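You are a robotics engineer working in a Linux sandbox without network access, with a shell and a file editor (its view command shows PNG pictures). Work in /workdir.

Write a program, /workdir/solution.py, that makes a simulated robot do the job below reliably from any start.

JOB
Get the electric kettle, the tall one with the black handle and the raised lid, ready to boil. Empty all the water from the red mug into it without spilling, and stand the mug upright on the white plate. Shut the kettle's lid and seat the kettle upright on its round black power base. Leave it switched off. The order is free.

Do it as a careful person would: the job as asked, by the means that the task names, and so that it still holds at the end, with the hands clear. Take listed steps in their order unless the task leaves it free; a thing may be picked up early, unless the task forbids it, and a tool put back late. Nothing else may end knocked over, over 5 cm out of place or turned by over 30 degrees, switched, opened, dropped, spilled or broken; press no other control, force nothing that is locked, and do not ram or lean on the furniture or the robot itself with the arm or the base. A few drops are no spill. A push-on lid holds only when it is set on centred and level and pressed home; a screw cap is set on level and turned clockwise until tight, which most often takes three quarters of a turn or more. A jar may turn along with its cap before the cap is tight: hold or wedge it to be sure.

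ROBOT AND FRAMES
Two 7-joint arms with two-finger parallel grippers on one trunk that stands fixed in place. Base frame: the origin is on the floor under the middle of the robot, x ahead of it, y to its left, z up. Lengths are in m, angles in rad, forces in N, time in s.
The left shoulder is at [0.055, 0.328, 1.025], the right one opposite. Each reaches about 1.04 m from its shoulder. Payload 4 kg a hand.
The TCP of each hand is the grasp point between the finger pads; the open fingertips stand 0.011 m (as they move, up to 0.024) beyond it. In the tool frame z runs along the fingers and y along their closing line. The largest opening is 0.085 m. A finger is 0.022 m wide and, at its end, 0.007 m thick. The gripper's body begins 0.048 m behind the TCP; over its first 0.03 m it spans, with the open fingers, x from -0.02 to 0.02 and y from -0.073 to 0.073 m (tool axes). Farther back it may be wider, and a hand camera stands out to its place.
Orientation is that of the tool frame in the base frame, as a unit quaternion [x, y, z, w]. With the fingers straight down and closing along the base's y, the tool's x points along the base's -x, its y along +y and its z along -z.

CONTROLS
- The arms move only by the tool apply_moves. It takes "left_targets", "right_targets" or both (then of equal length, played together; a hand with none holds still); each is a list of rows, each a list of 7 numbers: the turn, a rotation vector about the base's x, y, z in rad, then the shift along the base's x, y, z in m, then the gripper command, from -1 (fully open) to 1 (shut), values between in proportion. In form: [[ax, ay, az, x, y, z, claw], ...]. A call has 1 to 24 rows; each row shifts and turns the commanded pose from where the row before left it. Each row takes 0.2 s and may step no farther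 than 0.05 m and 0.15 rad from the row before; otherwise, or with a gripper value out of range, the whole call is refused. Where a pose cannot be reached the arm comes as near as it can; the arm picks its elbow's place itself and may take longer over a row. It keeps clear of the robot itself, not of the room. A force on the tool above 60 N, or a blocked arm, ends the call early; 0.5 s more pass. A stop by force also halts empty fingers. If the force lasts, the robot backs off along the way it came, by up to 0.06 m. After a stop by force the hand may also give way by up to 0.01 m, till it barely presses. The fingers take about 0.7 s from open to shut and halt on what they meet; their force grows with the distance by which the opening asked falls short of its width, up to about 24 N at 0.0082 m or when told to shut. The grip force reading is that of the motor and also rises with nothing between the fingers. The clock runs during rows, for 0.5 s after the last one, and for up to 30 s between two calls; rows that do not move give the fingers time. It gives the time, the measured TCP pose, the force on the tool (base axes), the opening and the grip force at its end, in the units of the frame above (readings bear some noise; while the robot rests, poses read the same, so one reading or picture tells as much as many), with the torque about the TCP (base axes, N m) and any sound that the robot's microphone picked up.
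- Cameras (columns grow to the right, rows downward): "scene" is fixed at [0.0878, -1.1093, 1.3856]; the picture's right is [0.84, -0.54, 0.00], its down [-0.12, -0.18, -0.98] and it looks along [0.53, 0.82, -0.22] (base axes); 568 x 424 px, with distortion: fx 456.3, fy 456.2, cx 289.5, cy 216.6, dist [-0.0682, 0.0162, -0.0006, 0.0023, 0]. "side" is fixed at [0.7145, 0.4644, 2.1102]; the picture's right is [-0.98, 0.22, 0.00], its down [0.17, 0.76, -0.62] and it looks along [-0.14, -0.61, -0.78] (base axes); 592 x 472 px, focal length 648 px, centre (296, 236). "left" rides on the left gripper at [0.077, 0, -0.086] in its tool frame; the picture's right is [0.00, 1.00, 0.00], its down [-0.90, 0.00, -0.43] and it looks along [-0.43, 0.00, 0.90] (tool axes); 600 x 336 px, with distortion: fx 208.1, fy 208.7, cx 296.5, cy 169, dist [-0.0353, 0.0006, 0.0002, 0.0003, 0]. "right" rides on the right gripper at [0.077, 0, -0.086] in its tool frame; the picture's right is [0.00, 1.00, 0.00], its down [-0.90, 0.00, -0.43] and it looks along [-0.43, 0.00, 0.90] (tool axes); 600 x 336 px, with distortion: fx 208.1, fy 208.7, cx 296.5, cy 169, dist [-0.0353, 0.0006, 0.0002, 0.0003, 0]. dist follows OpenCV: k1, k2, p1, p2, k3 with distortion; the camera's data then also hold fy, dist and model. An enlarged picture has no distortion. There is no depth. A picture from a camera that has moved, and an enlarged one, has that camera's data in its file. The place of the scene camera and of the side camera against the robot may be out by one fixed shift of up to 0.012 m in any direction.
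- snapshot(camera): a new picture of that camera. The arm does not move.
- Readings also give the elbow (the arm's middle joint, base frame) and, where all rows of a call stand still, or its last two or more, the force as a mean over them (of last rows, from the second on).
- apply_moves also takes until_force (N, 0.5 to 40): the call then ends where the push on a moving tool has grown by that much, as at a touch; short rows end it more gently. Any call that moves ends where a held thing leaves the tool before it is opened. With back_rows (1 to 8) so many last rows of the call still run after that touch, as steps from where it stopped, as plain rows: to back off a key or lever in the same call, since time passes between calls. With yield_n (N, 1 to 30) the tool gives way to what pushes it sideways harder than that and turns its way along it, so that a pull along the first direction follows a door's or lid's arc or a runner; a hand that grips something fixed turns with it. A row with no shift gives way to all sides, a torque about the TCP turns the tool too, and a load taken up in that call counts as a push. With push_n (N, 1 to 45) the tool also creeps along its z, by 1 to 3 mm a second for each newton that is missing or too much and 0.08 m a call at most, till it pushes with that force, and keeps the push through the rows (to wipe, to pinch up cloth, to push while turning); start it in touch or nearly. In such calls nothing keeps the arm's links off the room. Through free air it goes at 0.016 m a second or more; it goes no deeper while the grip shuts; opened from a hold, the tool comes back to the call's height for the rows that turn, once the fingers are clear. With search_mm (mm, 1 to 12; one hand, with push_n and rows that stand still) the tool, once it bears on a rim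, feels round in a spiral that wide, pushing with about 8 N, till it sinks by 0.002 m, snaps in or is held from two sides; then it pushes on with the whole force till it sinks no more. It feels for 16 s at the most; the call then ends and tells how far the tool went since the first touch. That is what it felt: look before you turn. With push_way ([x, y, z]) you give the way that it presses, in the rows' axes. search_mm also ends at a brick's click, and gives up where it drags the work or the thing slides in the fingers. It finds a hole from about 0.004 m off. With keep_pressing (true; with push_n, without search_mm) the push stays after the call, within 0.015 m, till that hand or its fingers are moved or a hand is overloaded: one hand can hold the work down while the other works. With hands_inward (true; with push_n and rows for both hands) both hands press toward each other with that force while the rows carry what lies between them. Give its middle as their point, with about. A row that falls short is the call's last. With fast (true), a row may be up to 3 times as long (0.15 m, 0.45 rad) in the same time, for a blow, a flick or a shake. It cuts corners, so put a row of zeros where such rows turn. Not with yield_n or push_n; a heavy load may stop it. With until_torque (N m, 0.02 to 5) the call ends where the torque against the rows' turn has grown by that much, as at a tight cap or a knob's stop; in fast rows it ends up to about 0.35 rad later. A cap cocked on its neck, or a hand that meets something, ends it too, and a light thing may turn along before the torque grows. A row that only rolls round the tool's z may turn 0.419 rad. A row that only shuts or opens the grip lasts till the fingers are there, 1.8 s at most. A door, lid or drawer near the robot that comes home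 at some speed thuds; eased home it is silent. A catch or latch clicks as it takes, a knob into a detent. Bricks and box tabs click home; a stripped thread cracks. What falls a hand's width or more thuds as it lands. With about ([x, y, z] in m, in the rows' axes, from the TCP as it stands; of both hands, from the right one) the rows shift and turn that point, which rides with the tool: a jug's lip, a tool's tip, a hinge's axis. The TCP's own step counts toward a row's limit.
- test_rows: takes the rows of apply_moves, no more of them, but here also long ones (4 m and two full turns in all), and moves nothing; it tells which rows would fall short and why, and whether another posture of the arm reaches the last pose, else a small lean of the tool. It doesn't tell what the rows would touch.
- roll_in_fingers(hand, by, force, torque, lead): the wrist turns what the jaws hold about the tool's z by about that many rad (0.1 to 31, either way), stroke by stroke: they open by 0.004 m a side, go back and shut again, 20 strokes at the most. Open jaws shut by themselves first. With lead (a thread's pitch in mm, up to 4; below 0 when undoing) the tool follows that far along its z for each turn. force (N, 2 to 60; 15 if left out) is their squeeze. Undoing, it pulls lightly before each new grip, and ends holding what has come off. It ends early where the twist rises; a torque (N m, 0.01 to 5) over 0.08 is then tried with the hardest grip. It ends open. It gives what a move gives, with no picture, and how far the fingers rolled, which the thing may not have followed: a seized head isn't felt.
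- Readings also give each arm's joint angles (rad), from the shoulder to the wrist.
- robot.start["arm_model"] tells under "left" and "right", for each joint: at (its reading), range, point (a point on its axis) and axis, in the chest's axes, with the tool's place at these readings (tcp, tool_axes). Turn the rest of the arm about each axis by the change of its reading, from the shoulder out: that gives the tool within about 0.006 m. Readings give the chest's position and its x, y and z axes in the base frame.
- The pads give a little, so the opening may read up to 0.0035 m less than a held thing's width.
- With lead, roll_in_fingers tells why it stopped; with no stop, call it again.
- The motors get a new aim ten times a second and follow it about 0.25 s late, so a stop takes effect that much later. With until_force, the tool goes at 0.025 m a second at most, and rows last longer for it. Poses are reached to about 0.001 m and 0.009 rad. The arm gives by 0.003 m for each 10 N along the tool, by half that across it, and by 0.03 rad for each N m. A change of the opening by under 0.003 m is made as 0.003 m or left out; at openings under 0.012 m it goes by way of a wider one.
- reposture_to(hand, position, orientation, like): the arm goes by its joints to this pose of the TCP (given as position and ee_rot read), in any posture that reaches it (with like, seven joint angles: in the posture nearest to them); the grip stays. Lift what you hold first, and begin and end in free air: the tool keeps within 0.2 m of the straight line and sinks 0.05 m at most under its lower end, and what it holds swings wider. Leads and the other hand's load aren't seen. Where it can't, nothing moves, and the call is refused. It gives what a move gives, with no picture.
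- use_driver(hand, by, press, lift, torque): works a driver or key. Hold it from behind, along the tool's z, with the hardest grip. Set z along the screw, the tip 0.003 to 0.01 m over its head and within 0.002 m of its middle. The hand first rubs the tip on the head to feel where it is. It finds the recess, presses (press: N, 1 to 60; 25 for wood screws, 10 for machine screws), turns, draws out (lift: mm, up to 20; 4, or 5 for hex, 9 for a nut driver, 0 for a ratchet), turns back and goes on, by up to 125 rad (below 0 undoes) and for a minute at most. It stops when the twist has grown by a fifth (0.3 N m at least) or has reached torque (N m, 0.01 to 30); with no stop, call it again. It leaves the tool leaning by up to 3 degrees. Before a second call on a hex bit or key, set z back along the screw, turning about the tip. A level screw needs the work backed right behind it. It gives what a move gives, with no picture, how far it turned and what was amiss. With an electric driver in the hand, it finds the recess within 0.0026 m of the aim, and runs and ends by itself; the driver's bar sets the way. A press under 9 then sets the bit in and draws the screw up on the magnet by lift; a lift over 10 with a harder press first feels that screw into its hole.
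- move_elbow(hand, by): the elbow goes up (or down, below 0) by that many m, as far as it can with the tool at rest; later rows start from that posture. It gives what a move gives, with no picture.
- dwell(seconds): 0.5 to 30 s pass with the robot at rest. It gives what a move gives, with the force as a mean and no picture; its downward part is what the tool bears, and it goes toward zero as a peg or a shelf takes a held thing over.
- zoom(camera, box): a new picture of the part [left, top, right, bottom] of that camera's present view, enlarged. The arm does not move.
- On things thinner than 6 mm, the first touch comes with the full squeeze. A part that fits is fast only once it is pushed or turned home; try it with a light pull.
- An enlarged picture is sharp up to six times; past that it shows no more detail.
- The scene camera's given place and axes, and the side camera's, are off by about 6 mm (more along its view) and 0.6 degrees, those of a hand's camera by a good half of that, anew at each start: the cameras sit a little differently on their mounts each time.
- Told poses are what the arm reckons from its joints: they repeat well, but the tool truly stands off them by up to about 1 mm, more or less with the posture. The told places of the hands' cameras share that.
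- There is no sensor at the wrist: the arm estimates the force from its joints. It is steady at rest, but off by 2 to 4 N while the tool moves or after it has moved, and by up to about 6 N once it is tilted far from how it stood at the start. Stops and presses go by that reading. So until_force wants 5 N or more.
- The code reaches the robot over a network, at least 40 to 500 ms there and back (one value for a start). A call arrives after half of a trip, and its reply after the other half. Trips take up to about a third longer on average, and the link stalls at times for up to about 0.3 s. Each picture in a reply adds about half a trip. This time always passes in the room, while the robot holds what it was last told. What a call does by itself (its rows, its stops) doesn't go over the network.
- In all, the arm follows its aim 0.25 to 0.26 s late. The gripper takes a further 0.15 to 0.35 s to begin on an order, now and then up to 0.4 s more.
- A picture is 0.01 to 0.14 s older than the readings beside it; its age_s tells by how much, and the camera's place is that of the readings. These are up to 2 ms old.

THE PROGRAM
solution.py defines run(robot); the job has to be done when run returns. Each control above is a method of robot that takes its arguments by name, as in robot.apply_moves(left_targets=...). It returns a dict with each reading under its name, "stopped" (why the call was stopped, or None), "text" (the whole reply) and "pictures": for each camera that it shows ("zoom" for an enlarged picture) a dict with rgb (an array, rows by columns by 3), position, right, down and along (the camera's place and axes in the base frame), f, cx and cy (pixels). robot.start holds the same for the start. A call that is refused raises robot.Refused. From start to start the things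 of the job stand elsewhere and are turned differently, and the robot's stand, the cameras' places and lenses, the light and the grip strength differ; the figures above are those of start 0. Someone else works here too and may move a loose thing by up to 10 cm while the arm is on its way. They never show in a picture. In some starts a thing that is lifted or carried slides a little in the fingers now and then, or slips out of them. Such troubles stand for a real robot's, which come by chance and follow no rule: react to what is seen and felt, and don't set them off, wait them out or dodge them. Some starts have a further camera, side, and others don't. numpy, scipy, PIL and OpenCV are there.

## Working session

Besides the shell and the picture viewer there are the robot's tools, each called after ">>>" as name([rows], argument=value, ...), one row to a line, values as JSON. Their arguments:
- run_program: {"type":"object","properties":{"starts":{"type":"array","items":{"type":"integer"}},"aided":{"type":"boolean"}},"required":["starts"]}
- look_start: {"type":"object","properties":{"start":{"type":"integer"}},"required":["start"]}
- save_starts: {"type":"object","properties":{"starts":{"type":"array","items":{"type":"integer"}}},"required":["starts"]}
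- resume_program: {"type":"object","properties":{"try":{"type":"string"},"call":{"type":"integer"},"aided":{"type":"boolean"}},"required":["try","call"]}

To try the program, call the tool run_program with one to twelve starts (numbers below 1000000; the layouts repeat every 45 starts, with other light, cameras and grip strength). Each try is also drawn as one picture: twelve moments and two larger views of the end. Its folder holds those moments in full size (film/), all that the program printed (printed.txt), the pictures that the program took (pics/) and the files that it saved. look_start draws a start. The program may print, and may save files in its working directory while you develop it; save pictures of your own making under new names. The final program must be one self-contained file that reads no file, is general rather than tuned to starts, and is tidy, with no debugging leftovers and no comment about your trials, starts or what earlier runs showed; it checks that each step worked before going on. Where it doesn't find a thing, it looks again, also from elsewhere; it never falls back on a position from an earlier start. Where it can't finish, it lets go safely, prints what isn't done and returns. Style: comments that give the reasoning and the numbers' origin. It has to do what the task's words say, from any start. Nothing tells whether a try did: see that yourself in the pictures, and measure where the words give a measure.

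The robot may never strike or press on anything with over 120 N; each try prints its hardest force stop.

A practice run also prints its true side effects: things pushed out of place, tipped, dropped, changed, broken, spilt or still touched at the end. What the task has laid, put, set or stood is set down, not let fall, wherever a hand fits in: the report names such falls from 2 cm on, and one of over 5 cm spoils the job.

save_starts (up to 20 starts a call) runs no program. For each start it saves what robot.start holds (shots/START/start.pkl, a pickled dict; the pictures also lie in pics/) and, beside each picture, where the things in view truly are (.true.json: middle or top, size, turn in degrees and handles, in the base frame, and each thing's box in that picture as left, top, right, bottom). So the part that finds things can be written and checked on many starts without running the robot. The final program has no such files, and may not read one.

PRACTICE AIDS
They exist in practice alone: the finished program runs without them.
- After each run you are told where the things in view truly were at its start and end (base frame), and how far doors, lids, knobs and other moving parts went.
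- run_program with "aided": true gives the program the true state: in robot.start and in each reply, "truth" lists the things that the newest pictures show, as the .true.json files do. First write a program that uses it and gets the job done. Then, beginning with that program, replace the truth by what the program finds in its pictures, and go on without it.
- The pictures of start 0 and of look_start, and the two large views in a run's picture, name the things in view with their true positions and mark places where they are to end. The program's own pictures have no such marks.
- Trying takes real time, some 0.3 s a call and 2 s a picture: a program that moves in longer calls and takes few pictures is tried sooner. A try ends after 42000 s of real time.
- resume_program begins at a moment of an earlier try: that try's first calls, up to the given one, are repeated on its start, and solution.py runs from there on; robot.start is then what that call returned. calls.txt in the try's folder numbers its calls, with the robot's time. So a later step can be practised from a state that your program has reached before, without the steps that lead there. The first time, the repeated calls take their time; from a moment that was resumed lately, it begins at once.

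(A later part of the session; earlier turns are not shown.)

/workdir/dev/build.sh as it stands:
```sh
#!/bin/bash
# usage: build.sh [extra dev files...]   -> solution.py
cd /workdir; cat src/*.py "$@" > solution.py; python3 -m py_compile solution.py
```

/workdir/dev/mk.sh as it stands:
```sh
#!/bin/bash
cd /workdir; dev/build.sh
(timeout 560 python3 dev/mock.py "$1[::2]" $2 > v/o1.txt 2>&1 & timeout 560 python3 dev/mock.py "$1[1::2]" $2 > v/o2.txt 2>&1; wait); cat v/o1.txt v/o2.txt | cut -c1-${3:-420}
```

```bash
cd /workdir && cat src/c_arm.py
```

```text
# ---------------------------------------------------------------- the arms

OPEN = 0.085
UPPER_ARM, FOREARM, WRIST = 0.421, 0.314, 0.31  # from the shoulder to the elbow, the wrist's centre and the TCP
ARM_WEIGHTS = 19.5, 19.2, 10.1  # the arm's own weight (N), lumped at the elbow, the wrist and the TCP
SHOULDER_TORQUE, WRIST_TORQUE = 34.5, 7.9  # reckoned with these weights, the motors give way past this (N m)


def fingertip(gap):
    """How far the fingertips stand beyond the TCP; they swing forward as they close."""
    return np.interp(gap, [0, 0.025, 0.047, 0.07, OPEN], [0.0245, 0.024, 0.021, 0.016, 0.011])


def hand_hull(gap):
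    """Spheres (x, y, z, radius) in the tool frame that cover the hand, measured on side views."""
    tip, half = fingertip(gap), gap / 2
    x, y, z = choices([-0.005, 0.005], [-1, 1], [0.006, 0.018, 0.030])
    parts = [spheres(np.column_stack([x, y * (half + 0.0065), tip - z]), 0.0065)]
    x, y = choices([-0.006, 0.006], [-1, 1])
    knuckle, root = np.array([half + 0.015, tip - 0.051]), np.array([0.046 + 0.12 * gap, -0.072])
    for across, back in (knuckle, (knuckle + root) / 2, root):
        parts.append(spheres(np.column_stack([x, y * across, np.full(4, back)]), 0.013))
    x, y = choices([-0.012, 0, 0.012], [-0.014, 0, 0.014])
    return np.vstack(parts + [
        spheres(np.column_stack([x, y, np.full(9, -0.058)]), 0.010),  # palm
        spheres([[0, 0, -0.085]], 0.030),
        spheres([[0, 0, z] for z in (-0.115, -0.15, -0.19, -0.23, -0.27)], 0.042),
        spheres([[0, 0, -WRIST]], 0.055),
        spheres([[0.079, 0, -0.095], [-0.043, 0, -0.088], [-0.043, 0, -0.108]], 0.021),  # camera, its weight
        spheres([[0.053, y, -0.152] for y in (-0.03, 0, 0.03)], 0.021)])  # the wrist's own camera housing


class Chain:
    """One arm's kinematics, for many postures at once."""

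    def __init__(self, start, side):
        model = start["arm_model"][side]
        chest = pose(start["chest position"])
        chest[:3, :3] = np.transpose(start["chest axes"])
        tool = pose(model["tcp"], Rotation.from_matrix(np.transpose(model["tool_axes"])).as_rotvec())
        self.tool = chest @ tool
        self.rest = np.array(model["at"])
        self.low, self.high = np.transpose(model["range"])
        self.points = apply(chest, np.array(model["point"]))
        self.axes = unit(np.array(model["axis"]) @ chest[:3, :3].T)
        self.cross = np.cross(np.eye(3), self.axes[:, None])
        self.shoulder = self.points[1]
        tool, _, axes = self.forward(np.zeros((1, 7)))
        self.upright, self.senses = tool[0, :3, :3], axes[0].sum(1).round()

    def forward(self, angles):
        """The tool's poses, and the joints' places and axes, for n x 7 angles."""
        count, change = len(angles), angles - self.rest
        turn, shift = np.tile(np.eye(3), (count, 1, 1)), np.zeros((count, 3))
        points, axes = np.empty((count, 7, 3)), np.empty((count, 7, 3))
        for i, cross in enumerate(self.cross):
            points[:, i], axes[:, i] = turn @ self.points[i] + shift, turn @ self.axes[i]
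            angle = change[:, i, None, None]
            turn = turn @ (np.eye(3) + np.sin(angle) * cross + (1 - np.cos(angle)) * (cross @ cross))
            shift = points[:, i] - turn @ self.points[i]
        moved = np.tile(np.eye(4), (count, 1, 1))
        moved[:, :3, :3], moved[:, :3, 3] = turn, shift
        return moved @ self.tool, points, axes

    def solve(self, angles, goal, rounds):
        """Damped least squares. Like the robot, it spends the spare joint on turning the joints least."""
        for left in range(rounds, -1, -1):
            tool, points, axes = self.forward(angles)
            twist = np.cross(tool[:, :3, :3], goal[..., :3, :3], axis=-2).sum(-1) / 2
            error = np.hstack([origin(goal) - origin(tool), WRIST * twist])
            if not left:
                flipped = np.einsum("...ij,...ij", tool[:, :3, :3], goal[..., :3, :3]) < 1
                return angles, norm(error) + flipped
            jacobian = np.concatenate([np.cross(axes, origin(tool)[:, None] - points), WRIST * axes], 2)
            weights = np.linalg.solve(np.swapaxes(jacobian, 1, 2) @ jacobian + 1e-4 * np.eye(6), error[..., None])
            step = (jacobian @ weights)[..., 0]
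            step *= np.minimum(1, 0.4 / (np.abs(step).max(1, keepdims=True) + 1e-9))
            angles = np.clip(angles + step, self.low, self.high)

    def postures(self, goals, swing, bend):
        """Postures for n poses, with the elbow swung left from its highest place and the wrist bent to a side (+-1).

        Shoulder and wrist are nearly ball joints, each a turn about z, y and z; a few steps do the rest.
        """
        def ball(turn, sign):
            return (np.arctan2(sign * turn[:, 1, 2], sign * turn[:, 0, 2]), sign * np.arccos(np.clip(turn[:, 2, 2], -1, 1)),
                    np.arctan2(sign * turn[:, 2, 1], -sign * turn[:, 2, 0]))

        wrist = origin(backed(goals, WRIST)) - self.shoulder
        span, out, aside = norm(wrist), unit(wrist), unit(np.cross(UP, wrist))
        lean = np.cos(swing)[:, None] * np.cross(out, aside) + np.sin(swing)[:, None] * aside
        along = np.clip((UPPER_ARM ** 2 + span ** 2 - FOREARM ** 2) / (2 * UPPER_ARM * span), -1, 1)[:, None]
        upper, hinge = along * out + np.sqrt(1 - along ** 2) * lean, np.cross(lean, out)
        elbow = np.arccos(np.clip((span ** 2 - UPPER_ARM ** 2 - FOREARM ** 2) / (2 * UPPER_ARM * FOREARM), -1, 1))
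        at_shoulder = np.stack([np.cross(hinge, upper), hinge, upper], -1)
        at_elbow = at_shoulder @ pose(turn=np.outer(elbow, [0, 1, 0]))[:, :3, :3]
        at_wrist = np.swapaxes(at_elbow, 1, 2) @ goals[:, :3, :3] @ self.upright.T
        leans_back = np.abs(wrap(bearing(upper) - bearing(out))) > 120 * DEG
        angles = np.column_stack([*ball(at_shoulder, 1 - 2 * leans_back), elbow, *ball(at_wrist, bend)])
        return self.solve(np.clip(angles * self.senses, self.low, self.high), goals, 4)[0]

    def easiest(self, goal):
        """The least twisted posture for one pose with the elbow up."""
        return min(self.postures(np.array([goal, goal]), np.zeros(2), np.array([1, -1])), key=norm)

    def follow(self, angles, paths):
        """Postures along n paths, and each path's least distance to a joint's end (-1: not followed)."""
        postures, slack = np.zeros(paths.shape[:2] + (7,)), np.full(len(paths), np.inf)
        alive = np.arange(len(paths))
        for i in range(paths.shape[1]):
            before = angles
            angles, error = self.solve(angles, paths[alive, i], 4)
            # Near a singular posture the joints race; such a path is as bad as one out of reach.
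            kept = (error < 0.004) & (np.abs(angles - before).max(1, initial=0) < 0.9)
            # The elbow's last 0.35 rad before it is straight add under 0.012 m of reach.
            ends = np.minimum(np.minimum(angles - self.low, self.high - angles).min(1, initial=9), angles[:, 3] - 0.35)
            postures[alive, i], slack[alive] = angles, np.where(kept, np.minimum(slack[alive], ends), -1)
            angles, alive = angles[kept], alive[kept]
            if not len(alive):
                break
        return postures, slack

    def strain(self, angles, weight, centre):
        """The share of its strength that the most burdened joint needs for the arm and a load at this centre."""
        tool, joints, axes = self.forward(angles.reshape(-1, 7))
        loads = list(zip((*ARM_WEIGHTS, weight), (joints[:, 3], joints[:, 5], origin(tool), centre.reshape(-1, 3))))
        shares = []
        for i, limit, borne in ((1, SHOULDER_TORQUE, loads), (4, WRIST_TORQUE, loads[2:]), (5, WRIST_TORQUE, loads[2:])):
            moment = np.cross(sum(force * (place - joints[:, i]) for force, place in borne), UP)
            shares.append(np.abs((moment * axes[:, i]).sum(-1)) / limit)
        return np.max(shares, 0).reshape(angles.shape[:-1])

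    def links(self, angles):
        """Centres of spheres of 0.055 m along the upper arm's outer half and the forearm."""
        joints = self.forward(angles.reshape(-1, 7))[1]
        part = np.linspace(0, 1, 5)[:, None]
        pieces = [joints[:, None, a] + part * (joints[:, None, b] - joints[:, None, a]) for a, b in ((2, 3), (3, 5))]
        return np.concatenate(pieces, 1).reshape(angles.shape[:-1] + (10, 3))


class Arm:
    """One arm: its last readings and its elementary moves."""

    def __init__(self, robot, side):
        self.robot, self.side = robot, side
        self.chain = Chain(robot.start, side)
        self.claw = -1.0
        self.load = self.hold = None  # the thing held, and its pose in the tool frame
        self.heard = ""
        self.read(robot.start)

    def read(self, reply):
        def reading(name):
            return np.array(reply[f"{self.side}_{name}"], float)

        self.pose = pose(reading("position"), Rotation.from_quat(reading("ee_rot")).as_rotvec())
        self.angles, self.force = reading("joint angles"), reading("ft_force")
        self.gap = float(reading("finger_gap"))
        self.heard += " ".join(row for row in reply["text"].splitlines() if row.startswith("heard"))
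        if self.load:
            self.load.pose = self.pose @ self.hold
        return reply

    def hull(self):
        return np.vstack([placed_spheres(hand_hull(self.gap), self.pose), spheres(self.chain.links(self.angles), 0.055)])

    def rows(self, path, step, turn):
        """Rows of even speed from the present pose through the poses of a path."""
        keys = np.concatenate([self.pose[None], np.reshape(path, (-1, 4, 4))])
        turns = turn_between(keys[:-1], keys[1:])
        spans = np.maximum(norm(np.diff(origin(keys), axis=0)) / step, norm(turns) / turn) + 1e-6
        run = np.r_[0, np.cumsum(spans)]
        # The speed rises and falls over two rows, so that water and loads stay calm.
        speed = np.ones(int(np.ceil(run[-1])) + 2)
        speed[[0, -1]] = 0.35
        at = np.cumsum(speed) * run[-1] / speed.sum()
        leg = np.clip(np.searchsorted(run, at) - 1, 0, len(spans) - 1)
        part = ((at - run[leg]) / spans[leg])[:, None]
        poses = pose(turn=turns[leg] * part) @ keys[leg]
        poses[:, :3, 3] = origin(keys[leg]) + part * (origin(keys[leg + 1]) - origin(keys[leg]))
        return self.steps(poses)

    def steps(self, poses):
        poses = np.concatenate([self.pose[None], poses])
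        moves = np.hstack([turn_between(poses[:-1], poses[1:]), np.diff(origin(poses), axis=0)])
        return [[*map(float, move), self.claw] for move in moves]

    def play(self, rows, **options):
        """Runs rows; returns why the arm stopped early, or None."""
        for part in np.array_split(np.arange(len(rows)), -(-len(rows) // 24)):
            targets = {f"{self.side}_targets": [rows[i] for i in part]}
            reply = self.read(self.robot.apply_moves(**targets, **options))
            if reply["stopped"]:
                return reply["stopped"]
        return None

    def move(self, path, step=0.03, turn=0.1, **options):
        return self.play(self.rows(path, step, turn), **options)

    def at(self, goal):
        return alike(self.pose, goal, 0.008, 0.06)

    def set_gap(self, gap):
        self.claw = float(np.clip(1 - 2 * gap / OPEN, -1, 1))
        self.play([[0.0] * 6 + [self.claw]])

    def rest(self, seconds):
        self.read(self.robot.dwell(seconds=seconds))

    def can_follow(self, path):
        """The robot's own verdict on a path from here, since it picks its elbow itself."""
        picked = path[np.unique(np.linspace(0, len(path) - 1, 24).round().astype(int))]
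        reply = self.robot.test_rows(**{f"{self.side}_targets": self.steps(picked)})
        return "would fall short" not in reply["text"]

    def reposture(self, angles, goal=None):
        goal = self.chain.forward(angles[None])[0][0] if goal is None else goal
        try:
            self.read(self.robot.reposture_to(
                hand=self.side, position=origin(goal).tolist(), like=angles.tolist(),
                orientation=Rotation.from_matrix(goal[:3, :3]).as_quat().tolist()))
        except self.robot.Refused:
            return False
        return self.at(goal)
```

```bash
cd /workdir && cat src/d_plan.py
```

```text
# ---------------------------------------------------------------- planning

# A stretch of each of n candidate moves: the tool's poses (n x m), the opening, the thing held with its
# n poses in the tool frame, the things that may come nearer than usual and how near, the weight borne.
Leg = namedtuple("Leg", "path gap load near weight", defaults=(None, {}, 0))
Plan = namedtuple("Plan", "cost arm paths angles gap")
# Ways to hold a thing: its n poses in the tool frame with their costs, and the openings before and on it.
Grasps = namedtuple("Grasps", "thing holds costs gap width")

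ROOM, EASE = 0.012, 0.04  # the least clearance allowed, and the one past which more is worth nothing
TOUCH = -1.0  # the clearance allowed to a thing that is meant to be touched
BACK = 0.08  # from this far back the hand goes in for a grasp
HIGH = 1.33  # the raised lid ends at 1.24, and a change of posture may sink the tool by 0.05
POUR = 112 * DEG  # the mug runs dry at about 100 degrees

# Places high over the front of the worktop from which a hand sees it: TCP, azimuth, pitch.
# The first one is where the hand waits and watches while the other one works.
LOOKOUTS = {side: [aimed(place, azimuth * DEG, pitch * DEG) for place, azimuth, pitch in rows] for side, rows in {
    "right": [([0.45, -0.58, 1.36], 30, 30), ([0.45, -0.33, 1.35], 0, 50), ([0.50, -0.06, 1.35], 10, 50),
              ([0.58, -0.30, 1.35], -30, 45), ([0.45, -0.62, 1.35], -5, 45)],
    "left": [([0.52, 0.36, 1.36], -62, 20), ([0.40, 0.24, 1.38], -40, 35), ([0.60, 0.30, 1.33], -75, 18)]}.items()}


def pitch_of(tool):
    return np.arcsin(np.clip(-tool[..., 2, 2], -1, 1))


def raised(arm, tool):
    """The tool taken up above all things; made less steep, and drawn in, as the arm needs to get there."""
    outward = heading(bearing(origin(tool) - arm.chain.shoulder))
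    steep = np.maximum(pitch_of(tool) - 55 * DEG, 0)
    tool = turned(tool, origin(tool), steep[..., None] * np.cross(outward, UP))
    lift = np.maximum(HIGH - origin(tool)[..., 2], 0)[..., None] * UP
    wrist = origin(backed(tool, WRIST)) + lift - arm.chain.shoulder
    span = np.sqrt(np.maximum(0.66 ** 2 - wrist[..., 2] ** 2, 0.3 ** 2))
    excess = np.maximum(norm(wrist[..., :2]) - span, 0)
    return shifted(tool, lift - excess[..., None] * heading(bearing(wrist)))


def approach(arm, grasps):
    """Down from above, then in along the fingers."""
    grasp = grasps.thing.pose @ inverse(grasps.holds)
    ready = backed(grasp, BACK)
    return [Leg(route([raised(arm, ready), ready], [4]), grasps.gap),
            Leg(line(ready, grasp, 8), grasps.gap, None, {grasps.thing: -0.001})]


def retreat(arm, grasp, gap, thing):
    ready = backed(grasp, BACK)
    return [Leg(route([grasp, ready, raised(arm, ready)], [4, 4])[:, 1:], gap, None, {thing: TOUCH})]


def spread(legs, index):
    """Legs repeated so that each candidate can go on in several ways."""
    return [leg._replace(path=leg.path[index], load=leg.load and (leg.load[0], leg.load[1][index])) for leg in legs]


class Planner:
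    """Makes candidates for each step and ranks those that the arm can follow without touching."""

    def __init__(self, arms, things):
        self.arms, self.things = arms, things
        self.mug, self.kettle, self.plate, self.base = things
        self.whim = 0.0  # how far chance may upset the ranking, so that a plan that has failed is not made again
        self.random = np.random.default_rng(0)
        self.waiting = {}  # for each arm, the spheres that cover the other one at its first lookout
        for arm, other in zip(arms, arms[::-1]):
            tool = LOOKOUTS[other.side][0]
            hull = np.vstack([placed_spheres(hand_hull(OPEN), tool),
                              spheres(other.chain.links(other.chain.easiest(tool)), 0.055)])
            self.waiting[arm] = np.vstack([hull[hull[:, 3] > 0.02], spheres(origin(backed(tool, 0.035)), 0.07)])

    def stray(self, centres, radii):
        """How deep spheres dip into unknown space.

        Only the room between the robot and the things is known to be free. Beyond it stand walls
        and appliances, taken to be up to 0.35 m tall.
        """
        edge = [thing.place + circle(thing.RADIUS + thing.AROUND, 0, 16) for thing in self.things]
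        outline = ConvexHull(np.vstack(edge + [[[0, 0.7, 0], [0, -0.7, 0]]])[:, :2]).equations
        outside = (centres[..., :2] @ outline[:, :2].T + outline[:, 2]).max(-1)
        return np.maximum(np.minimum(outside, COUNTER + 0.35 - centres[..., 2]) + radii, 0)

    def snug(self, hull):
        """Clearances for a move out of a tight spot: what is near the spheres already may stay as near."""
        rooms = {thing: (thing.distance(hull[:, :3]) - hull[:, 3]).min() - 0.003 for thing in self.things}
        return {thing: room for thing, room in rooms.items() if room < ROOM}

    def judge(self, arm, centres, radii, near):
        """The cost of spheres along each of n paths: infinite if they come too near to anything."""
        spare = np.full(centres.shape[:-1], np.inf)
        radii, tight = np.broadcast_to(radii, spare.shape), np.zeros(spare.shape, bool)
        for thing in self.things:
            if near.get(thing) != TOUCH:
                close = norm(centres - thing.middle) < thing.REACH + EASE + radii
                room = thing.distance(centres[close]) - radii[close]
                tight[close] |= room < near.get(thing, ROOM)
                if thing not in near:
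                    spare[close] = np.minimum(spare[close], room)
        big, other = radii > 0.03, self.waiting[arm]
        tight[big] |= (cdist(centres[big], other[:, :3]) - other[:, 3]).min(1) - radii[big] < 0.04
        cost = 25 * np.maximum(EASE - spare.min((1, 2)), 0) + 25 * self.stray(centres, radii).max((1, 2))
        return np.where(tight.any((1, 2)), np.inf, cost)

    def weigh(self, arm, legs, cost):
        """Adds to the costs what the hand and its load meet along the legs."""
        cost = cost.copy()
        for leg in legs:
            wrist = origin(backed(leg.path, WRIST))
            span = norm(wrist - arm.chain.shoulder)
            # The arm folds to 0.24 m and stretches to 0.735 m; the trunk stands behind x = 0.1.
            cost[((span < 0.24) | (span > 0.725) | (wrist[..., 0] < 0.12)).any(1)] = np.inf
        worst = np.zeros(len(cost))
        for leg in legs:
            hand, near = hand_hull(leg.gap), {**leg.near, **({leg.load[0]: TOUCH} if leg.load else {})}
            alive = np.flatnonzero(np.isfinite(cost + worst))
            for part in np.array_split(alive, len(alive) // 200 + 1) if len(alive) else []:
                centres = apply(leg.path[part], hand[:, :3])
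                added = self.judge(arm, centres, hand[:, 3], near)
                added[(centres[..., 2] - hand[:, 3]).min((1, 2)) < COUNTER + 0.01] = np.inf
                if leg.load:
                    hull, frames = leg.load[0].hull(), leg.path[part] @ leg.load[1][part, None]
                    added = np.maximum(added, self.judge(arm, apply(frames, hull[:, :3]), hull[:, 3], near))
                worst[part] = np.maximum(worst[part], added)
        return cost + worst

    def openings(self, arm, tools, swings):
        """Postures in which to begin at n poses: for each, the pose's number, its angles and its cost.

        A straight move from the present posture is the cheapest; others take a move by the joints.
        """
        postures, slack = arm.chain.follow(np.tile(arm.angles, (len(tools), 1)), line(arm.pose, tools, 12))
        direct = np.flatnonzero(slack > 0.1)
        index, swing, bend = choices(np.arange(len(tools)), np.array(swings) * DEG, [1, -1])
        return (np.r_[direct, index], np.vstack([postures[direct, -1], arm.chain.postures(tools[index], swing, bend)]),
                np.r_[0 * direct, 0.3 + 0.2 * np.abs(swing)])

    def burden(self, arm, legs, postures):
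        """The cost of the arm's postures along the legs: what its links meet, and what its joints must do."""
        links = arm.chain.links(postures)
        cost = self.judge(arm, links, 0.055, {leg.load[0]: TOUCH for leg in legs if leg.load})
        # An elbow that hangs out to the side sweeps over what stands beside the robot.
        cost += np.interp(links[..., 4, 2].min(1), [1.05, 1.13, 1.3], [30, 1, 0])
        # Where the wrist is nearly straight its joints race, and the robot may take another way than this one.
        cost += 3 * np.maximum(np.abs(np.diff(postures, axis=1)).max((1, 2)) - 0.55, 0)
        strain = np.zeros(len(cost))
        for leg, angles in zip(legs, np.split(postures, np.cumsum([leg.path.shape[1] for leg in legs]), 1)):
            if leg.weight:
                centres = origin(leg.path @ leg.load[1][:, None])
                strain = np.maximum(strain, arm.chain.strain(angles, leg.weight, centres).max(1))
        return cost + np.interp(strain, [0.9, 0.97, 1, 1.08], [0, 0.7, 2.5, 20], right=np.inf)

    def rank(self, arm, legs, cost, from_here=False):
        """The best plans among candidates, best first; from_here keeps the arm's present posture."""
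        cost = self.weigh(arm, legs, cost + self.whim * self.random.random(len(cost)))
        order = np.argsort(cost)[:np.isfinite(cost).sum()]
        # With the elbow swung aside, the joints' bearings take part of a heavy load off their motors.
        swings = [0, 30, -30, 55, -55] if any(leg.weight > 10 for leg in legs) else [0, 30, -30]
        found, size = [], 200 if from_here else 40
        for picked in [order[first:first + size] for first in range(0, len(order), size)][:8]:
            if len(found) >= 6 and cost[picked[0]] > found[0].cost - 0.3:
                break
            paths = np.concatenate([leg.path[picked] for leg in legs], 1)
            if from_here:
                index, seeds, added = np.arange(len(picked)), np.tile(arm.angles, (len(picked), 1)), np.zeros(len(picked))
            else:
                index, seeds, added = self.openings(arm, paths[:, 0], swings)
            postures, slack = arm.chain.follow(seeds, paths[index])
            good = slack > (0 if from_here else 0.1)
            if good.any():
                picked, postures = picked[index[good]], postures[good]
                totals = cost[picked] + added[good] + 3 * np.maximum(0.5 - slack[good], 0)
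                totals += self.burden(arm, spread(legs, picked), postures)
                found += [Plan(total, arm, [leg.path[i] for leg in legs], angles[0], legs[0].gap)
                          for total, i, angles in zip(totals, picked, postures) if np.isfinite(total)]
                found.sort(key=lambda plan: plan.cost)
        return found

    def fetch(self, arm, grasps, uses, sag=np.eye(4)):
        """Plans that take a thing and go on with one of the moves that uses(arm, tool, hold) offers."""
        legs = approach(arm, grasps)
        keep = np.flatnonzero(np.isfinite(self.weigh(arm, legs, grasps.costs)))
        if not len(keep):
            return []
        index, more, added = uses(arm, legs[-1].path[keep, -1], grasps.holds[keep] @ sag)
        return self.rank(arm, spread(legs, keep[index]) + more, grasps.costs[keep[index]] + added)

    def go_on(self, arm, uses):
        """The same for a thing that is held already."""
        _, (first, *legs), cost = uses(arm, arm.pose[None], arm.hold[None])
        snug = self.snug(placed_spheres(hand_hull(arm.gap), arm.pose))
        near = {**first.near, **{thing: min(room, first.near.get(thing, ROOM)) for thing, room in snug.items()}}
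        return self.rank(arm, [first._replace(near=near), *legs], cost, from_here=True)

    def exits(self, arm):
        """Ways for an empty hand out from between the things and up.

        A finger in a handle's loop leaves it most freely on a flat way; so flat ways come first.
        """
        slope, length = choices(np.array([0, 0.5, 1, 1.6]) * pitch_of(arm.pose), [0.07, 0.11, 0.04, 0])
        way = np.sin(slope)[:, None] * UP - np.cos(slope)[:, None] * heading(bearing(arm.pose[:3, 2]))
        clear = shifted(arm.pose, length[:, None] * way)
        near = self.snug(placed_spheres(hand_hull(arm.gap), arm.pose))
        legs = [Leg(line(arm.pose, clear, 8), arm.gap, None, near), Leg(line(clear, raised(arm, clear), 8), arm.gap)]
        return self.rank(arm, legs, np.abs(slope - 0.5 * pitch_of(arm.pose)) + 5 * np.abs(length - 0.08), from_here=True)

    # Both vessels are taken by the upright part of the handle, from the side, with one finger
    # through the loop. The jaws then close in the plane in which the weight tries to tip them and
    # hold by their shape, and the hand stays far from the water. It comes in a little from the
    # outside, which keeps its knuckle off the wall.

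    def by_handle(self, thing, grip):
        side, pitch = choices([-1, 1], np.array(grip.pitches) * DEG)
        tool = backed(aimed(grip.place, side * grip.skew * DEG, pitch), grip.short) @ standing([0, 0, 0], side * grip.roll * DEG)
        return Grasps(thing, inverse(tool), 2 * np.abs(pitch - grip.pitches[0] * DEG), grip.gap, grip.width)

    def by_body(self):
        """Across the mug's top from any side but those where a finger would meet the handle."""
        azimuth, pitch = choices(np.r_[-50:51:10, 130:231:10] * DEG, np.array([40, 55, 70, 89]) * DEG)
        tool = backed(aimed([0, 0, Mug.HEIGHT - 0.02], azimuth, pitch), 0.002)
        costs = np.abs(np.sin(azimuth)) + 0.5 * np.abs(pitch - 55 * DEG)
        return Grasps(self.mug, inverse(tool), costs, OPEN, 2 * Mug.RADIUS)

    def swivels(self, grasps, yaw):
        """Turning a thing where it stands, as near to a yaw as one grasp allows; None if it is there."""
        thing = grasps.thing
        wanted = wrap(yaw - yaw_of(thing.pose))
        turns = wanted + np.arange(-360, 361, 10) * DEG
        turns = turns[(np.abs(wrap(turns - wanted)) < abs(wanted) - 15 * DEG) & (np.abs(turns) < 200 * DEG)]
        costs = 3 * np.abs(wrap(turns - wanted)) + 0.2 * np.abs(turns)
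        near = self.snug(placed_spheres(thing.hull(), thing.pose))

        def uses(arm, tool, hold):
            index, pick = choices(np.arange(len(tool)), np.arange(len(turns)))
            turning = standing([0, 0, 0], np.outer(turns[pick], np.linspace(0, 1, 11)[1:]))
            path = thing.pose @ turning @ inverse(hold[index])[:, None]
            legs = [Leg(path, grasps.width, (thing, hold[index]), near)]
            return index, legs + retreat(arm, path[:, -1], grasps.gap, thing), costs[pick]
        return uses if len(turns) else None

    # A carry has three legs, after each of which there is a look, and a fourth that does the work.

    def pours(self, arm, tool, hold):
        """The mug goes up, to the kettle, and through the tilt, over the lip opposite its handle."""
        step = 15 if len(tool) > 1 else 5  # with a single hold there is time for a finer choice
        index, yaw, side, extra, detour = choices(
            np.arange(len(tool)), np.arange(-180, 180, step) * DEG, np.array([0, -20, 20, -40, 40]) * DEG,
            [0, 0.015, 0.035], [0.05, 0.13])
        tool, hold = tool[index], hold[index]
        mug = tool @ hold
        way = -heading(yaw + side)
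        tilts = np.linspace(0, POUR, 9)
        # At first the water clings to the mug's wall and runs back along it, so the lip begins beyond
        # the middle of the mouth; later the water flies on, and the lip draws back. It stays as low
        # as the mug's wall allows over the kettle's rim.
        ahead = np.interp(tilts, [60 * DEG, 90 * DEG], [0.01, -0.012])
        height = 0.014 + np.maximum(np.minimum(Mug.HEIGHT * np.cos(tilts), (ahead + 0.057) / np.tan(tilts + 1e-6)), 0.006)
        mouth = apply(self.kettle.pose, Kettle.HEIGHT * UP[None]) + extra[:, None] * UP
        lip = mouth[:, None] + ahead[:, None] * way[:, None] + height[:, None] * UP
        from_lip = standing(-Mug.RADIUS * way - Mug.HEIGHT * UP, yaw)
        tilting = pose(lip, np.cross(UP, way)[:, None] * tilts[:, None]) @ from_lip[:, None]
        beside = shifted(tilting[:, 0], -detour[:, None] * way)
        lifted = self.mug.at_height(self.mug.carried(mug), origin(beside)[:, 2])
        grip, load, width = inverse(hold)[:, None], (self.mug, hold), Mug.GRIP.width
        near = self.snug(placed_spheres(self.mug.hull(), self.mug.pose))
        last_look = np.concatenate([line(beside, tilting[:, 0], 2), tilting[:, 1:3]], 1)
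        legs = [Leg(route([mug, self.mug.carried(mug), lifted], [1, 4]) @ grip, width, load, {self.kettle: 0.005, **near}),
                Leg(line(lifted, beside, 7) @ grip, width, load),
                Leg(last_look @ grip, width, load, {self.kettle: 0.009}),
                Leg(tilting[:, 3:] @ grip, width, load, {self.kettle: 0.009})]
        return index, legs, 40 * extra + 0.2 * np.abs(wrap(yaw - yaw_of(mug))) + 1.2 * np.abs(side) + detour

    def deliveries(self, thing, dish):
        """A vessel goes onto its dish, low over the worktop where there is room, and the hand away.

        The last look may be taken a little short of a far dish. If the shoulder then yields at full reach,
        the dish takes the last few newtons off it.
        """
        def uses(arm, tool, hold):
            reach = (dish.place - arm.chain.shoulder) * [1, 1, 0]
            index, yaw, bow, height, short = choices(
                np.arange(len(tool)), np.arange(-180, 180, 10) * DEG, [0, 0.06, 0.12, -0.1], [0.04, 0.135],
                [0, 0.03] if norm(reach) > 0.8 else [0])
            tool, hold = tool[index], hold[index]
            now = tool @ hold
            landed = thing.landing(thing.carried(now), dish.seat() @ standing([0, 0, 0], yaw))
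            hover = shifted(landed, 0.03 * UP - short[:, None] * unit(reach))
            level = np.maximum.reduce([COUNTER + height, thing.bottom(now), thing.bottom(hover)])
            lifted, over = thing.at_height(thing.carried(now), level), thing.at_height(hover, level)
            aside = np.cross(UP, unit(origin(over) - origin(lifted)))
            middle = shifted(line(lifted, over, 2)[:, 0], bow[:, None] * aside)
            grip, load, width, weight = inverse(hold)[:, None], (thing, hold), thing.GRIP.width, thing.WEIGHT
            near = {**self.snug(placed_spheres(thing.hull(), thing.pose)), dish: TOUCH}
            legs = [Leg(route([now, thing.carried(now), lifted], [1, 2]) @ grip, width, load, near, weight),
                    Leg(line(lifted, middle, 6) @ grip, width, load, near, weight),
                    Leg(route([middle, over, hover], [6, 3])[:, 1:] @ grip, width, load, {dish: TOUCH}, weight),
                    Leg(line(hover, landed, 1) @ grip, width, load, {self.plate: TOUCH, self.base: TOUCH})]
            cost = 2 * np.abs(bow) + 20 * (height - 0.04) + 0.15 * np.abs(wrap(yaw - yaw_of(now)))
            if thing is self.mug:  # a handle that points at a near power base would stand in the kettle's way
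                to_base = self.base.place - dish.place
                cost += np.interp(norm(to_base), [0.16, 0.22], [5, 0.3]) * np.maximum(np.cos(yaw - bearing(to_base)), 0)
            else:  # a handle at 130 degrees to the line of reach keeps the arm's own weight farthest in
                awry = np.abs(np.abs(wrap(yaw - bearing(reach))) - 130 * DEG)
                cost += max(norm(reach) - 0.72, 0) * (12 * awry + 100 * (0.03 - short))
            return index, legs + retreat(arm, landed @ grip[:, 0], thing.GRIP.gap, thing), cost
        return uses

    # The lid falls shut once it is pushed a little way, and latches when its knob is pressed.

    def nudges(self, arm):
        kettle = self.kettle
        azimuth, pitch = choices(np.arange(-120, 121, 15) * DEG, np.array([25, 40, 55]) * DEG)
        way = -kettle.pose[:3, 0]
        edge = apply(kettle.pose @ kettle.lid_frame(), np.array([[-0.02, 0, 0]]))[0]
        touch = backed(aimed(edge, azimuth, pitch), fingertip(0) - 0.005)
        ready, past = shifted(touch, -0.065 * way), shifted(touch, 0.03 * way)
        legs = [Leg(route([raised(arm, ready), ready], [4]), 0), Leg(line(ready, past, 4), 0, None, {kettle: TOUCH}),
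                Leg(line(past, raised(arm, past), 2), 0, None, {kettle: TOUCH})]
        return self.rank(arm, legs, 0.5 * (1 - np.cos(azimuth - bearing(way))) + np.abs(pitch - 40 * DEG))

    def presses(self, arm):
        kettle = self.kettle
        azimuth, pitch = choices(np.arange(-120, 121, 15) * DEG, np.array([35, 45, 55, 65]) * DEG)
        knob = apply(kettle.pose @ kettle.lid_frame(), Kettle.KNOB[None])[0]
        touch = backed(aimed(knob + 0.007 * UP, azimuth, pitch), fingertip(0) - 0.003)
        ready = shifted(touch, 0.035 * UP)
        legs = [Leg(route([raised(arm, ready), ready], [2]), 0), Leg(line(ready, touch, 2), 0, None, {kettle: TOUCH}),
                Leg(line(touch, raised(arm, ready), 2), 0, None, {kettle: TOUCH})]
        return self.rank(arm, legs, np.abs(pitch - 60 * DEG))
```

```bash
cd /workdir && cat src/h_handling.py
```

```text
# ---------------------------------------------------------------- handling things

class Retry(Exception):
    """Something was not as expected; the step begins anew after a fresh look."""


class Changed(Retry):
    """The plan was not at fault: a thing has moved or slid."""


# Two rounds of looking: for each stop, the lookouts that the hands go to.
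ROUNDS = [[{"right": 0, "left": 0}, {"right": 1}, {"right": 2, "left": 0}],
          [{"right": 3, "left": 1}, {"right": 4, "left": 2}, {"right": 1, "left": 0}]]
EASY = 1.5  # a plan that costs less is not worth turning anything for


class Handling:
    """Moves that check themselves: getting about, taking, carrying and setting down."""

    def __init__(self, robot):
        self.arms = self.right, self.left = Arm(robot, "right"), Arm(robot, "left")
        self.things = self.mug, self.kettle, self.plate, self.base = Mug(), Kettle(), Plate(), Base()
        self.planner = Planner(self.arms, self.things)
        self.eyes = Eyes(robot, self.arms, self.things)
        self.missing = list(self.things)
        self.grip = self.gap = None  # the tool in the frame of the thing last taken, and the opening before
        self.trail = []  # the tool's poses since then

    # Looking

    def find(self):
        """Looks for the missing things from one lookout after another."""
        for stops in ROUNDS:
            self.eyes.hunt(self.missing)
            for stop in stops:
                arms = [arm for arm in self.arms[::-1] if arm.side in stop]
                for arm in arms:
                    if not arm.load:
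                        self.post(arm, stop[arm.side])
                self.eyes.glance([self.eyes.hands[arm] for arm in arms])
            if len(self.missing) == len(self.things):
                self.eyes.calibrate()
            self.missing = [thing for thing in self.missing if not self.eyes.identify(thing)]
            if not self.missing:
                return
        raise Failed(f"the {self.missing[0].name} was not found")

    def see(self, *things, spin=False):
        for thing in things:
            if not self.eyes.look(thing, spin):
                self.missing.append(thing)
                raise Retry(f"the {thing.name} is not to be seen")

    def check_unmoved(self, planned, shift):
        for thing, before in planned.items():
            if not alike(before, thing.pose, shift, 12 * DEG):
                raise Changed(f"the {thing.name} has moved")

    def watch(self, arm):
        """Sees how the load hangs, if need be from elsewhere; one that cannot be seen is put down."""
        load, other = arm.load, self.other(arm)
        seen = self.eyes.look(load) or self.post(other, 1) and self.eyes.look(load)
        self.post(other)
        if not seen:
            self.put_back(arm)
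            raise Retry(f"the {load.name} is not seen in the hand")

    # Getting about

    def other(self, arm):
        return self.left if arm is self.right else self.right

    def travel(self, arm, goal, angles=None):
        """From one high pose to another: straight if that ends in the posture wanted, else by the joints."""
        path = line(arm.pose, goal, 12)
        postures, slack = arm.chain.follow(arm.angles[None], path[None])
        high = arm.chain.links(postures[0])[:, 4, 2].min() > 1.13
        direct = slack[0] > 0.1 and high and (angles is None or np.abs(postures[0, -1] - angles).max() < 0.3)
        if direct and arm.can_follow(path) and not arm.move(goal, step=0.04, turn=0.13) and arm.at(goal):
            return True
        if angles is None:
            angles = arm.chain.easiest(goal)
        if arm.reposture(angles, goal):
            return True
        for way in ([goal], [raised(arm, aimed(arm.chain.shoulder + [0.4, 0, 0], 0, 50 * DEG)), goal]):
            path = route([arm.pose, *way], [8] * len(way))[1:]
            if arm.can_follow(path) and not arm.move(path):
                arm.reposture(angles, goal)
                return arm.at(goal)
        return False

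    def post(self, arm, number=0):
        goal = LOOKOUTS[arm.side][number]
        return arm.at(goal) or self.travel(arm, goal)

    def go(self, arm, path, **options):
        """Moves along a path. A load bends the arm a little, so the end need only be near."""
        stopped = arm.move(path, **options)
        if stopped or not alike(arm.pose, np.reshape(path, (-1, 4, 4))[-1], 0.025 if arm.load else 0.008, 0.15):
            raise Retry(stopped or "the arm fell short")

    def begin(self, plans):
        """Takes the arm down the first leg of the best plan that the robot itself can follow."""
        planned = {thing: thing.pose for thing in (self.mug, self.kettle)}
        for plan in plans[:8]:
            arm = plan.arm
            self.post(self.other(arm))
            if self.travel(arm, plan.paths[0][0], plan.angles) and arm.can_follow(np.concatenate(plan.paths)):
                arm.set_gap(plan.gap)
                for thing in planned:
                    self.eyes.look(thing)
                self.check_unmoved(planned, 0.012)
                self.go(arm, plan.paths[0])
                return plan
        raise Retry("no way found for the arm")

    def confirmed(self, plans):
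        """The best plan from the arm's present posture that the robot itself can follow."""
        return next((plan for plan in plans[:12] if plan.arm.can_follow(np.concatenate(plan.paths))), None)

    def withdraw(self, arm):
        """Takes an empty hand out from between the things and up."""
        if origin(arm.pose)[2] < HIGH - 0.02:
            plan = self.confirmed(self.planner.exits(arm))
            clear = plan.paths[0][-1] if plan else backed(arm.pose, BACK)
            arm.move(clear, step=0.012)
            arm.move(raised(arm, clear))

    # Taking and setting down

    def take(self, plans, grasps):
        """Goes in for a grasp in stages, following small shifts of the thing, and shuts the fingers."""
        thing, planned = grasps.thing, grasps.thing.pose
        plan = self.begin(plans)
        arm, self.grip, self.gap = plan.arm, inverse(planned) @ plan.paths[1][-1], grasps.gap
        for short, options in ((0.045, {"step": 0.012}), (0, {"step": 0.005, "until_force": 9})):
            self.see(thing, spin=short > 0)
            self.check_unmoved({thing: planned}, 0.015)
            self.go(arm, backed(thing.pose @ self.grip, short), **options)
        arm.set_gap(0)
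        if abs(arm.gap - grasps.width) > 0.007:
            arm.set_gap(grasps.gap)
            raise Retry(f"the fingers missed the {thing.name}")
        arm.load, arm.hold, self.trail = thing, inverse(arm.pose) @ thing.pose, []
        return plan

    def carry(self, arm, frames, step=0.015, turn=0.06):
        """Takes the load through these poses, and looks at it."""
        self.go(arm, frames @ inverse(arm.hold), step=step, turn=turn)
        self.watch(arm)

    def lift(self, arm):
        """Raises the load a little at a time, since it sags as it takes its weight, till it hangs free."""
        thing = arm.load
        floor = thing.bottom(thing.pose)
        for _ in range(5):
            self.carry(arm, thing.at_height(thing.carried(thing.pose), floor + thing.RISE), step=0.005)
            if thing.bottom(thing.pose) > floor + thing.RISE / 2 and alike(thing.pose, thing.carried(thing.pose), 1, 0.07):
                return
        raise Retry(f"the {thing.name} does not hang free")

    def convey(self, arm, uses, target):
        """Takes the load through the first three legs of a carry; gives its poses for the fourth."""
        plan = self.confirmed(self.planner.go_on(arm, uses))
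        if not plan:
            self.put_back(arm)
            raise Retry("no way found to carry it on")
        load, hold, aim = arm.load, arm.hold, target.pose
        for path in plan.paths[:3]:
            self.trail.append(arm.pose)
            self.carry(arm, path @ hold)
            if target in self.things:
                self.see(target)
            self.check_unmoved({target: aim}, 0.01)
            if not alike(hold, arm.hold, 0.012, 8 * DEG):
                raise Changed(f"the {load.name} has slid in the fingers")
        return target.pose @ inverse(aim) @ plan.paths[3] @ hold

    def lower(self, arm, path):
        """Follows a path down till the load stands; says whether it does."""
        weight, hanging = arm.load.WEIGHT, arm.force[2]
        stopped = arm.move(path, step=0.003, until_force=weight + 4)
        for _ in range(5):  # after such a stop the hand gives way, and so takes up part of the weight again
            if stopped and arm.force[2] < hanging + weight - 5:
                arm.move(shifted(arm.pose, -0.003 * UP))
        return bool(stopped) or arm.force[2] > hanging + max(weight - 5, 4)

    def set_down(self, arm, seat):
        """Lands the load's lowest point, lets the load tip level about it, and opens once it stands."""
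        thing = arm.load
        rest = seat @ standing([0, 0, 0], yaw_of(thing.pose))
        arm.move(shifted(thing.landing(thing.carried(thing.pose), rest), 0.015 * UP) @ inverse(arm.hold), step=0.006)
        self.watch(arm)
        landed = thing.landing(thing.pose, rest) @ inverse(arm.hold)
        level = shifted(landed, origin(rest @ inverse(arm.hold)) - origin(landed))
        # The arm springs back by up to 1 mm for each N that it is relieved of.
        if not self.lower(arm, [shifted(landed, 0.005 * UP), landed, level, shifted(level, -0.035 * UP)]):
            raise Retry(f"the {thing.name} met nothing to stand on")
        self.release(arm)

    def release(self, arm):
        """Opens, centres the fingers on what they held, so that they do not hook it, and goes away."""
        thing, arm.load = arm.load, None
        arm.set_gap(self.gap)
        if self.eyes.look(thing, spin=True) and alike(arm.pose, thing.pose @ self.grip, 0.04, 0.6):
            arm.move(thing.pose @ self.grip, step=0.005, turn=0.05, until_force=8)
        self.withdraw(arm)

    def put_back(self, arm):
        """Takes the load back the way it came, sets it down there and lets go."""
        if arm.gap > 0.004:
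            if self.trail:
                arm.move(shifted(np.array(self.trail[::-1]), 0.01 * UP), step=0.015, turn=0.06)
            self.lower(arm, shifted(arm.pose, (COUNTER - 0.04 - arm.load.bottom(arm.load.pose)) * UP))
        self.release(arm)

    def recover(self):
        """Brings the hands into a state from which a step can begin."""
        for arm in self.arms:
            load = arm.load
            # Fingers that have shut have lost their load, unless its handle still hangs on them.
            if load and arm.gap < 0.004 and not (self.eyes.look(load) and load.bottom(load.pose) > COUNTER + 0.025):
                self.release(arm)
            if not arm.load:
                self.withdraw(arm)

    # Turning vessels to where the arm can work with them

    def grasps_to_turn(self, thing):
        return self.planner.by_body() if thing is self.mug else self.planner.by_handle(thing, thing.GRIP_TO_TURN)

    def swivel_plans(self, thing, yaw):
        """Plans for either arm that turn a thing on the spot a good deal nearer to a yaw."""
        grasps = self.grasps_to_turn(thing)
        uses = self.planner.swivels(grasps, yaw)
        return sorted((plan for arm in self.arms for plan in self.planner.fetch(arm, grasps, uses)),
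                      key=lambda plan: plan.cost) if uses else []

    def swivel(self, thing, plans):
        before = thing.pose
        plan = self.take(plans, self.grasps_to_turn(thing))
        arm = plan.arm
        arm.move(thing.pose @ inverse(before) @ plan.paths[2], step=0.012, turn=0.07)
        self.release(arm)
        self.see(thing)

    def cost_if_turned(self, planning, yaws):
        before = {thing: thing.pose for thing in yaws}
        for thing, yaw in yaws.items():
            thing.pose = thing.pose @ standing([0, 0, 0], yaw - yaw_of(thing.pose))
        plans = planning()
        for thing, frame in before.items():
            thing.pose = frame
        return plans[0].cost if plans else np.inf

    def arranged(self, planning, aims):
        """The plans for a step, after turning vessels toward some of their aims if that is worth it."""
        for _ in range(5):
            plans = planning()
            least, chosen = plans[0].cost if plans else np.inf, None
            if least < EASY:
                break
            options = [[None] + [(thing, yaw, found) for yaw in np.array(yaws) * DEG
                                 for found in [self.swivel_plans(thing, yaw)] if found] for thing, yaws in aims.items()]
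            mixes = [[turn for turn in mix if turn] for mix in product(*options)][1:]
            efforts = [sum(1 + found[0].cost / 2 for _, _, found in mix) for mix in mixes]
            for effort, mix in sorted(zip(efforts, mixes), key=lambda pair: pair[0]):
                if effort < least - 0.3:
                    cost = effort + self.cost_if_turned(planning, {thing: yaw for thing, yaw, _ in mix})
                    least, chosen = min((least, chosen), (cost, mix), key=lambda pair: pair[0])
            if not chosen:
                break
            thing, _, found = chosen[0]
            self.swivel(thing, found)
        else:
            plans = planning()
        return plans

    def pick_up(self, thing, uses, aims):
        """Has the right hand hold a vessel in a way that lets it go on; it may do so already."""
        if self.right.load is not thing:
            self.see(*self.things, spin=True)
            grasps, sag = self.planner.by_handle(thing, thing.GRIP), thing.sagged()
            self.take(self.arranged(lambda: self.planner.fetch(self.right, grasps, uses, sag), aims), grasps)
            self.lift(self.right)
```

```bash
cd /workdir && dev/mk.sh "range(0,23)" "" 300
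```

```text
 0 ok  m126 k-170 t380+52 rep6 d0.80 tq0.93 ez1.33 r:ket -170>109 r:mug 126>-49 c2.2 c0.9 c0.2 c1.3  
 2 ok  m-28 k153 t300+16 rep4 d0.68 tq0.88 ez1.28 c1.6 c0.7 c0.2 c3.2  
 4 ok  m-84 k23 t367+21 rep3 d0.73 tq0.97 ez1.16 r:mug -84>-50 c2.0 c1.1 c0.4 l:ket 23>0 c2.6  
 6 ok  m-6 k19 t375+28 rep4 d0.76 tq0.77 ez1.31 r:mug -6>-50 c2.7 c1.2 c0.2 l:ket 19>139 c2.6  
 8 ok  m-138 k5 t412+55 rep6 d0.86 tq1.00 ez1.14 r:mug -138>-49 c4.9 RETRY(no way found to carry it on) c2.8 c2.0 c0.6 c10.1  
10 ok  m25 k13 t372+18 rep3 d0.75 tq0.89 ez1.25 r:mug 25>-50 c1.5 c2.4 c0.2 l:ket 13>140 c1.7  
12 ok  m15 k159 t322+23 rep3 d0.77 tq0.78 ez1.30 r:mug 15>-49 c2.1 c0.5 c0.2 c1.7  
14 ok  m147 k159 t341+31 rep4 d0.90 tq1.09 ez1.22 r:mug 147>-49 c2.4 c0.6 c0.2 c5.7  
16 ok  m108 k124 t336+30 rep4 d0.76 tq0.92 ez1.25 r:mug 108>-49 c2.0 c0.9 c0.2 c2.6  
18 ok  m49 k9 t374+16 rep4 d0.78 tq0.92 ez1.27 r:mug 49>-49 c2.5 l:ket 9>109 c0.9 c0.4 c1.5  
20 ok  m70 k-7 t293+6 rep2 d0.71 tq0.97 ez1.29 c1.3 c1.3 c0.2 c1.6  
22 ok  m78 k78 t330+10 rep4 d0.84 tq1.03 ez1.26 r:mug 78>-49 c1.4 c1.5 c0.2 c2.2  
 1 ok  m-165 k-167 t319+32 rep3 d0.65 tq0.88 ez1.31 r:mug -165>-50 c3.2 c0.6 c0.2 c0.9  
 3 ok  m-19 k162 t300+15 rep4 d0.71 tq0.89 ez1.31 c2.9 c0.6 c0.2 c1.0  
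 5 ok  m-86 k80 t328+20 rep3 d0.88 tq1.04 ez1.22 r:mug -86>-50 c1.0 c1.4 c0.2 c3.4  
 7 ok  m-141 k73 t324+23 rep2 d0.67 tq0.88 ez1.31 r:mug -141>-49 c2.6 c1.2 c0.2 c0.3  
 9 ok  m3 k-105 t374+47 rep5 d0.74 tq0.88 ez1.28 l:ket -105>-180 r:mug 3>-50 c2.7 c0.5 c0.2 c0.7  
11 ok  m-121 k113 t321+13 rep4 d0.77 tq0.91 ez1.32 r:mug -121>-50 c1.4 c1.0 c0.2 c1.3  
13 ok  m-95 k-94 t354+30 rep4 d0.65 tq0.87 ez1.23 r:ket -94>-30 r:mug -95>179 c2.7 c1.2 c0.4 c1.0  
15 ok  m89 k123 t325+27 rep3 d0.70 tq0.80 ez1.33 r:mug 89>-50 c2.5 c0.8 c0.2 c1.3  
17 ok  m-62 k140 t295+15 rep3 d0.80 tq0.91 ez1.23 c2.6 c0.8 c0.2 c2.6  
19 ok  m-5 k-45 t332+27 rep3 d0.87 tq1.03 ez1.24 r:mug -5>-180 c2.9 c0.8 c0.2 c1.8  
21 ok  m175 k-83 t334+19 rep3 d0.88 tq1.04 ez1.23 r:ket -83>-29 c3.2 c1.1 c0.2 c2.2  
```

```bash
cd /workdir && dev/mk.sh "range(23,45)" "" 300
```

```text
23 ok  m129 k-106 t374+38 rep2 d0.75 tq0.78 ez1.29 l:ket -106>-180 r:mug 129>-50 c3.6 c0.3 c0.3 c0.7  
25 ok  m88 k-88 t342+21 rep3 d0.74 tq0.90 ez1.34 c2.2 RETRY(no way found to carry it on) c1.8 c0.5 c0.2 c1.8  
27 ok  m102 k172 t337+20 rep4 d0.67 tq0.85 ez1.35 r:mug 102>-49 c2.0 c0.6 c0.2 c0.7  
29 ok  m65 k-15 t297+13 rep5 d0.76 tq0.94 ez1.22 c2.2 c1.3 c0.2 c2.2  
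31 ok  m-13 k-96 t400+25 rep3 d0.84 tq0.90 ez1.25 r:ket -96>-30 r:mug -13>-180 c2.6 c1.2 c0.4 r:ket -30>-70 c1.2  
33 ok  m50 k-173 t329+27 rep2 d0.76 tq0.83 ez1.31 r:mug 50>-49 c3.2 c0.4 c0.2 c0.9  
35 ok  m34 k88 t321+19 rep2 d0.79 tq0.91 ez1.31 r:mug 34>-50 c1.7 c1.1 c0.3 c1.3  
37 BAD m94 k96 t344+29 rep3 d0.84 tq0.86 ez1.19 c2.1 r:ket 59>20 c1.9 RETRY(no way found to carry it on) c- RETRY(no way found for the arm) c- RETRY(no way found for the arm) c- RETRY(no way found for the arm) c- RETRY(no way found for the arm) c- RETRY(no way found for the arm) c- RETRY(no way foun
39 ok  m-89 k-89 t528+74 rep6 d0.70 tq0.92 ez1.12 r:ket -89>-10 r:mug -89>-50 r:ket -10>-120 r:ket -120>-9 r:ket -9>-119 c- RETRY(no way found for the arm) r:ket -119>-9 c8.0 c1.4 c0.2 c2.2  
41 ok  m19 k-180 t359+27 rep4 d0.88 tq1.03 ez1.25 r:ket -180>109 r:mug 19>-50 c1.9 c0.8 c0.4 c2.1  
43 ok  m8 k166 t328+19 rep4 d0.81 tq0.92 ez1.31 r:mug 8>-49 c2.0 c0.6 c0.2 c1.3  
24 ok  m103 k29 t401+20 rep6 d0.79 tq0.90 ez1.29 r:mug 103>-49 c1.6 c1.1 c0.2 l:ket 29>140 c3.2  
26 ok  m42 k-87 t404+24 rep7 d0.73 tq0.86 ez1.30 c3.6 RETRY(no way found to carry it on) r:mug 42>-49 c2.0 c0.4 c0.5 c1.7  
28 ok  m19 k74 t373+19 rep4 d0.86 tq1.01 ez1.24 r:mug 19>-49 c1.2 c0.6 c0.3 l:ket 74>139 c2.3  
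30 ok  m-99 k-9 t364+13 rep5 d0.83 tq1.02 ez1.22 r:mug -99>179 c2.0 r:ket -9>-89 c0.5 c0.4 c1.8  
32 ok  m-89 k-174 t319+14 rep3 d0.75 tq0.91 ez1.31 r:mug -89>-50 c2.5 c0.6 c0.4 c0.9  
34 ok  m-15 k138 t332+14 rep3 d0.88 tq1.01 ez1.23 l:mug -15>-50 c1.3 c0.6 c0.4 c2.0  
36 ok  m131 k-119 t350+17 rep6 d0.78 tq0.92 ez1.28 r:ket -119>-29 c2.8 c1.5 c0.4 c1.9  
38 ok  m-174 k-101 t366+31 rep3 d0.66 tq0.70 ez1.29 l:ket -101>-180 r:mug -174>-49 c1.8 c0.5 c0.2 c0.5  
40 ok  m-82 k-24 t338+12 rep3 d0.83 tq0.97 ez1.26 r:mug -82>-180 c2.1 c1.3 c0.2 c1.9  
42 ok  m-162 k39 t301+26 rep5 d0.74 tq1.00 ez1.23 c3.9 c0.8 c0.2 c7.7  
44 ok  m-89 k46 t387+15 rep6 d0.76 tq0.86 ez1.16 r:mug -89>-50 c1.5 c0.9 c0.2 l:ket 46>140 c2.3  
```

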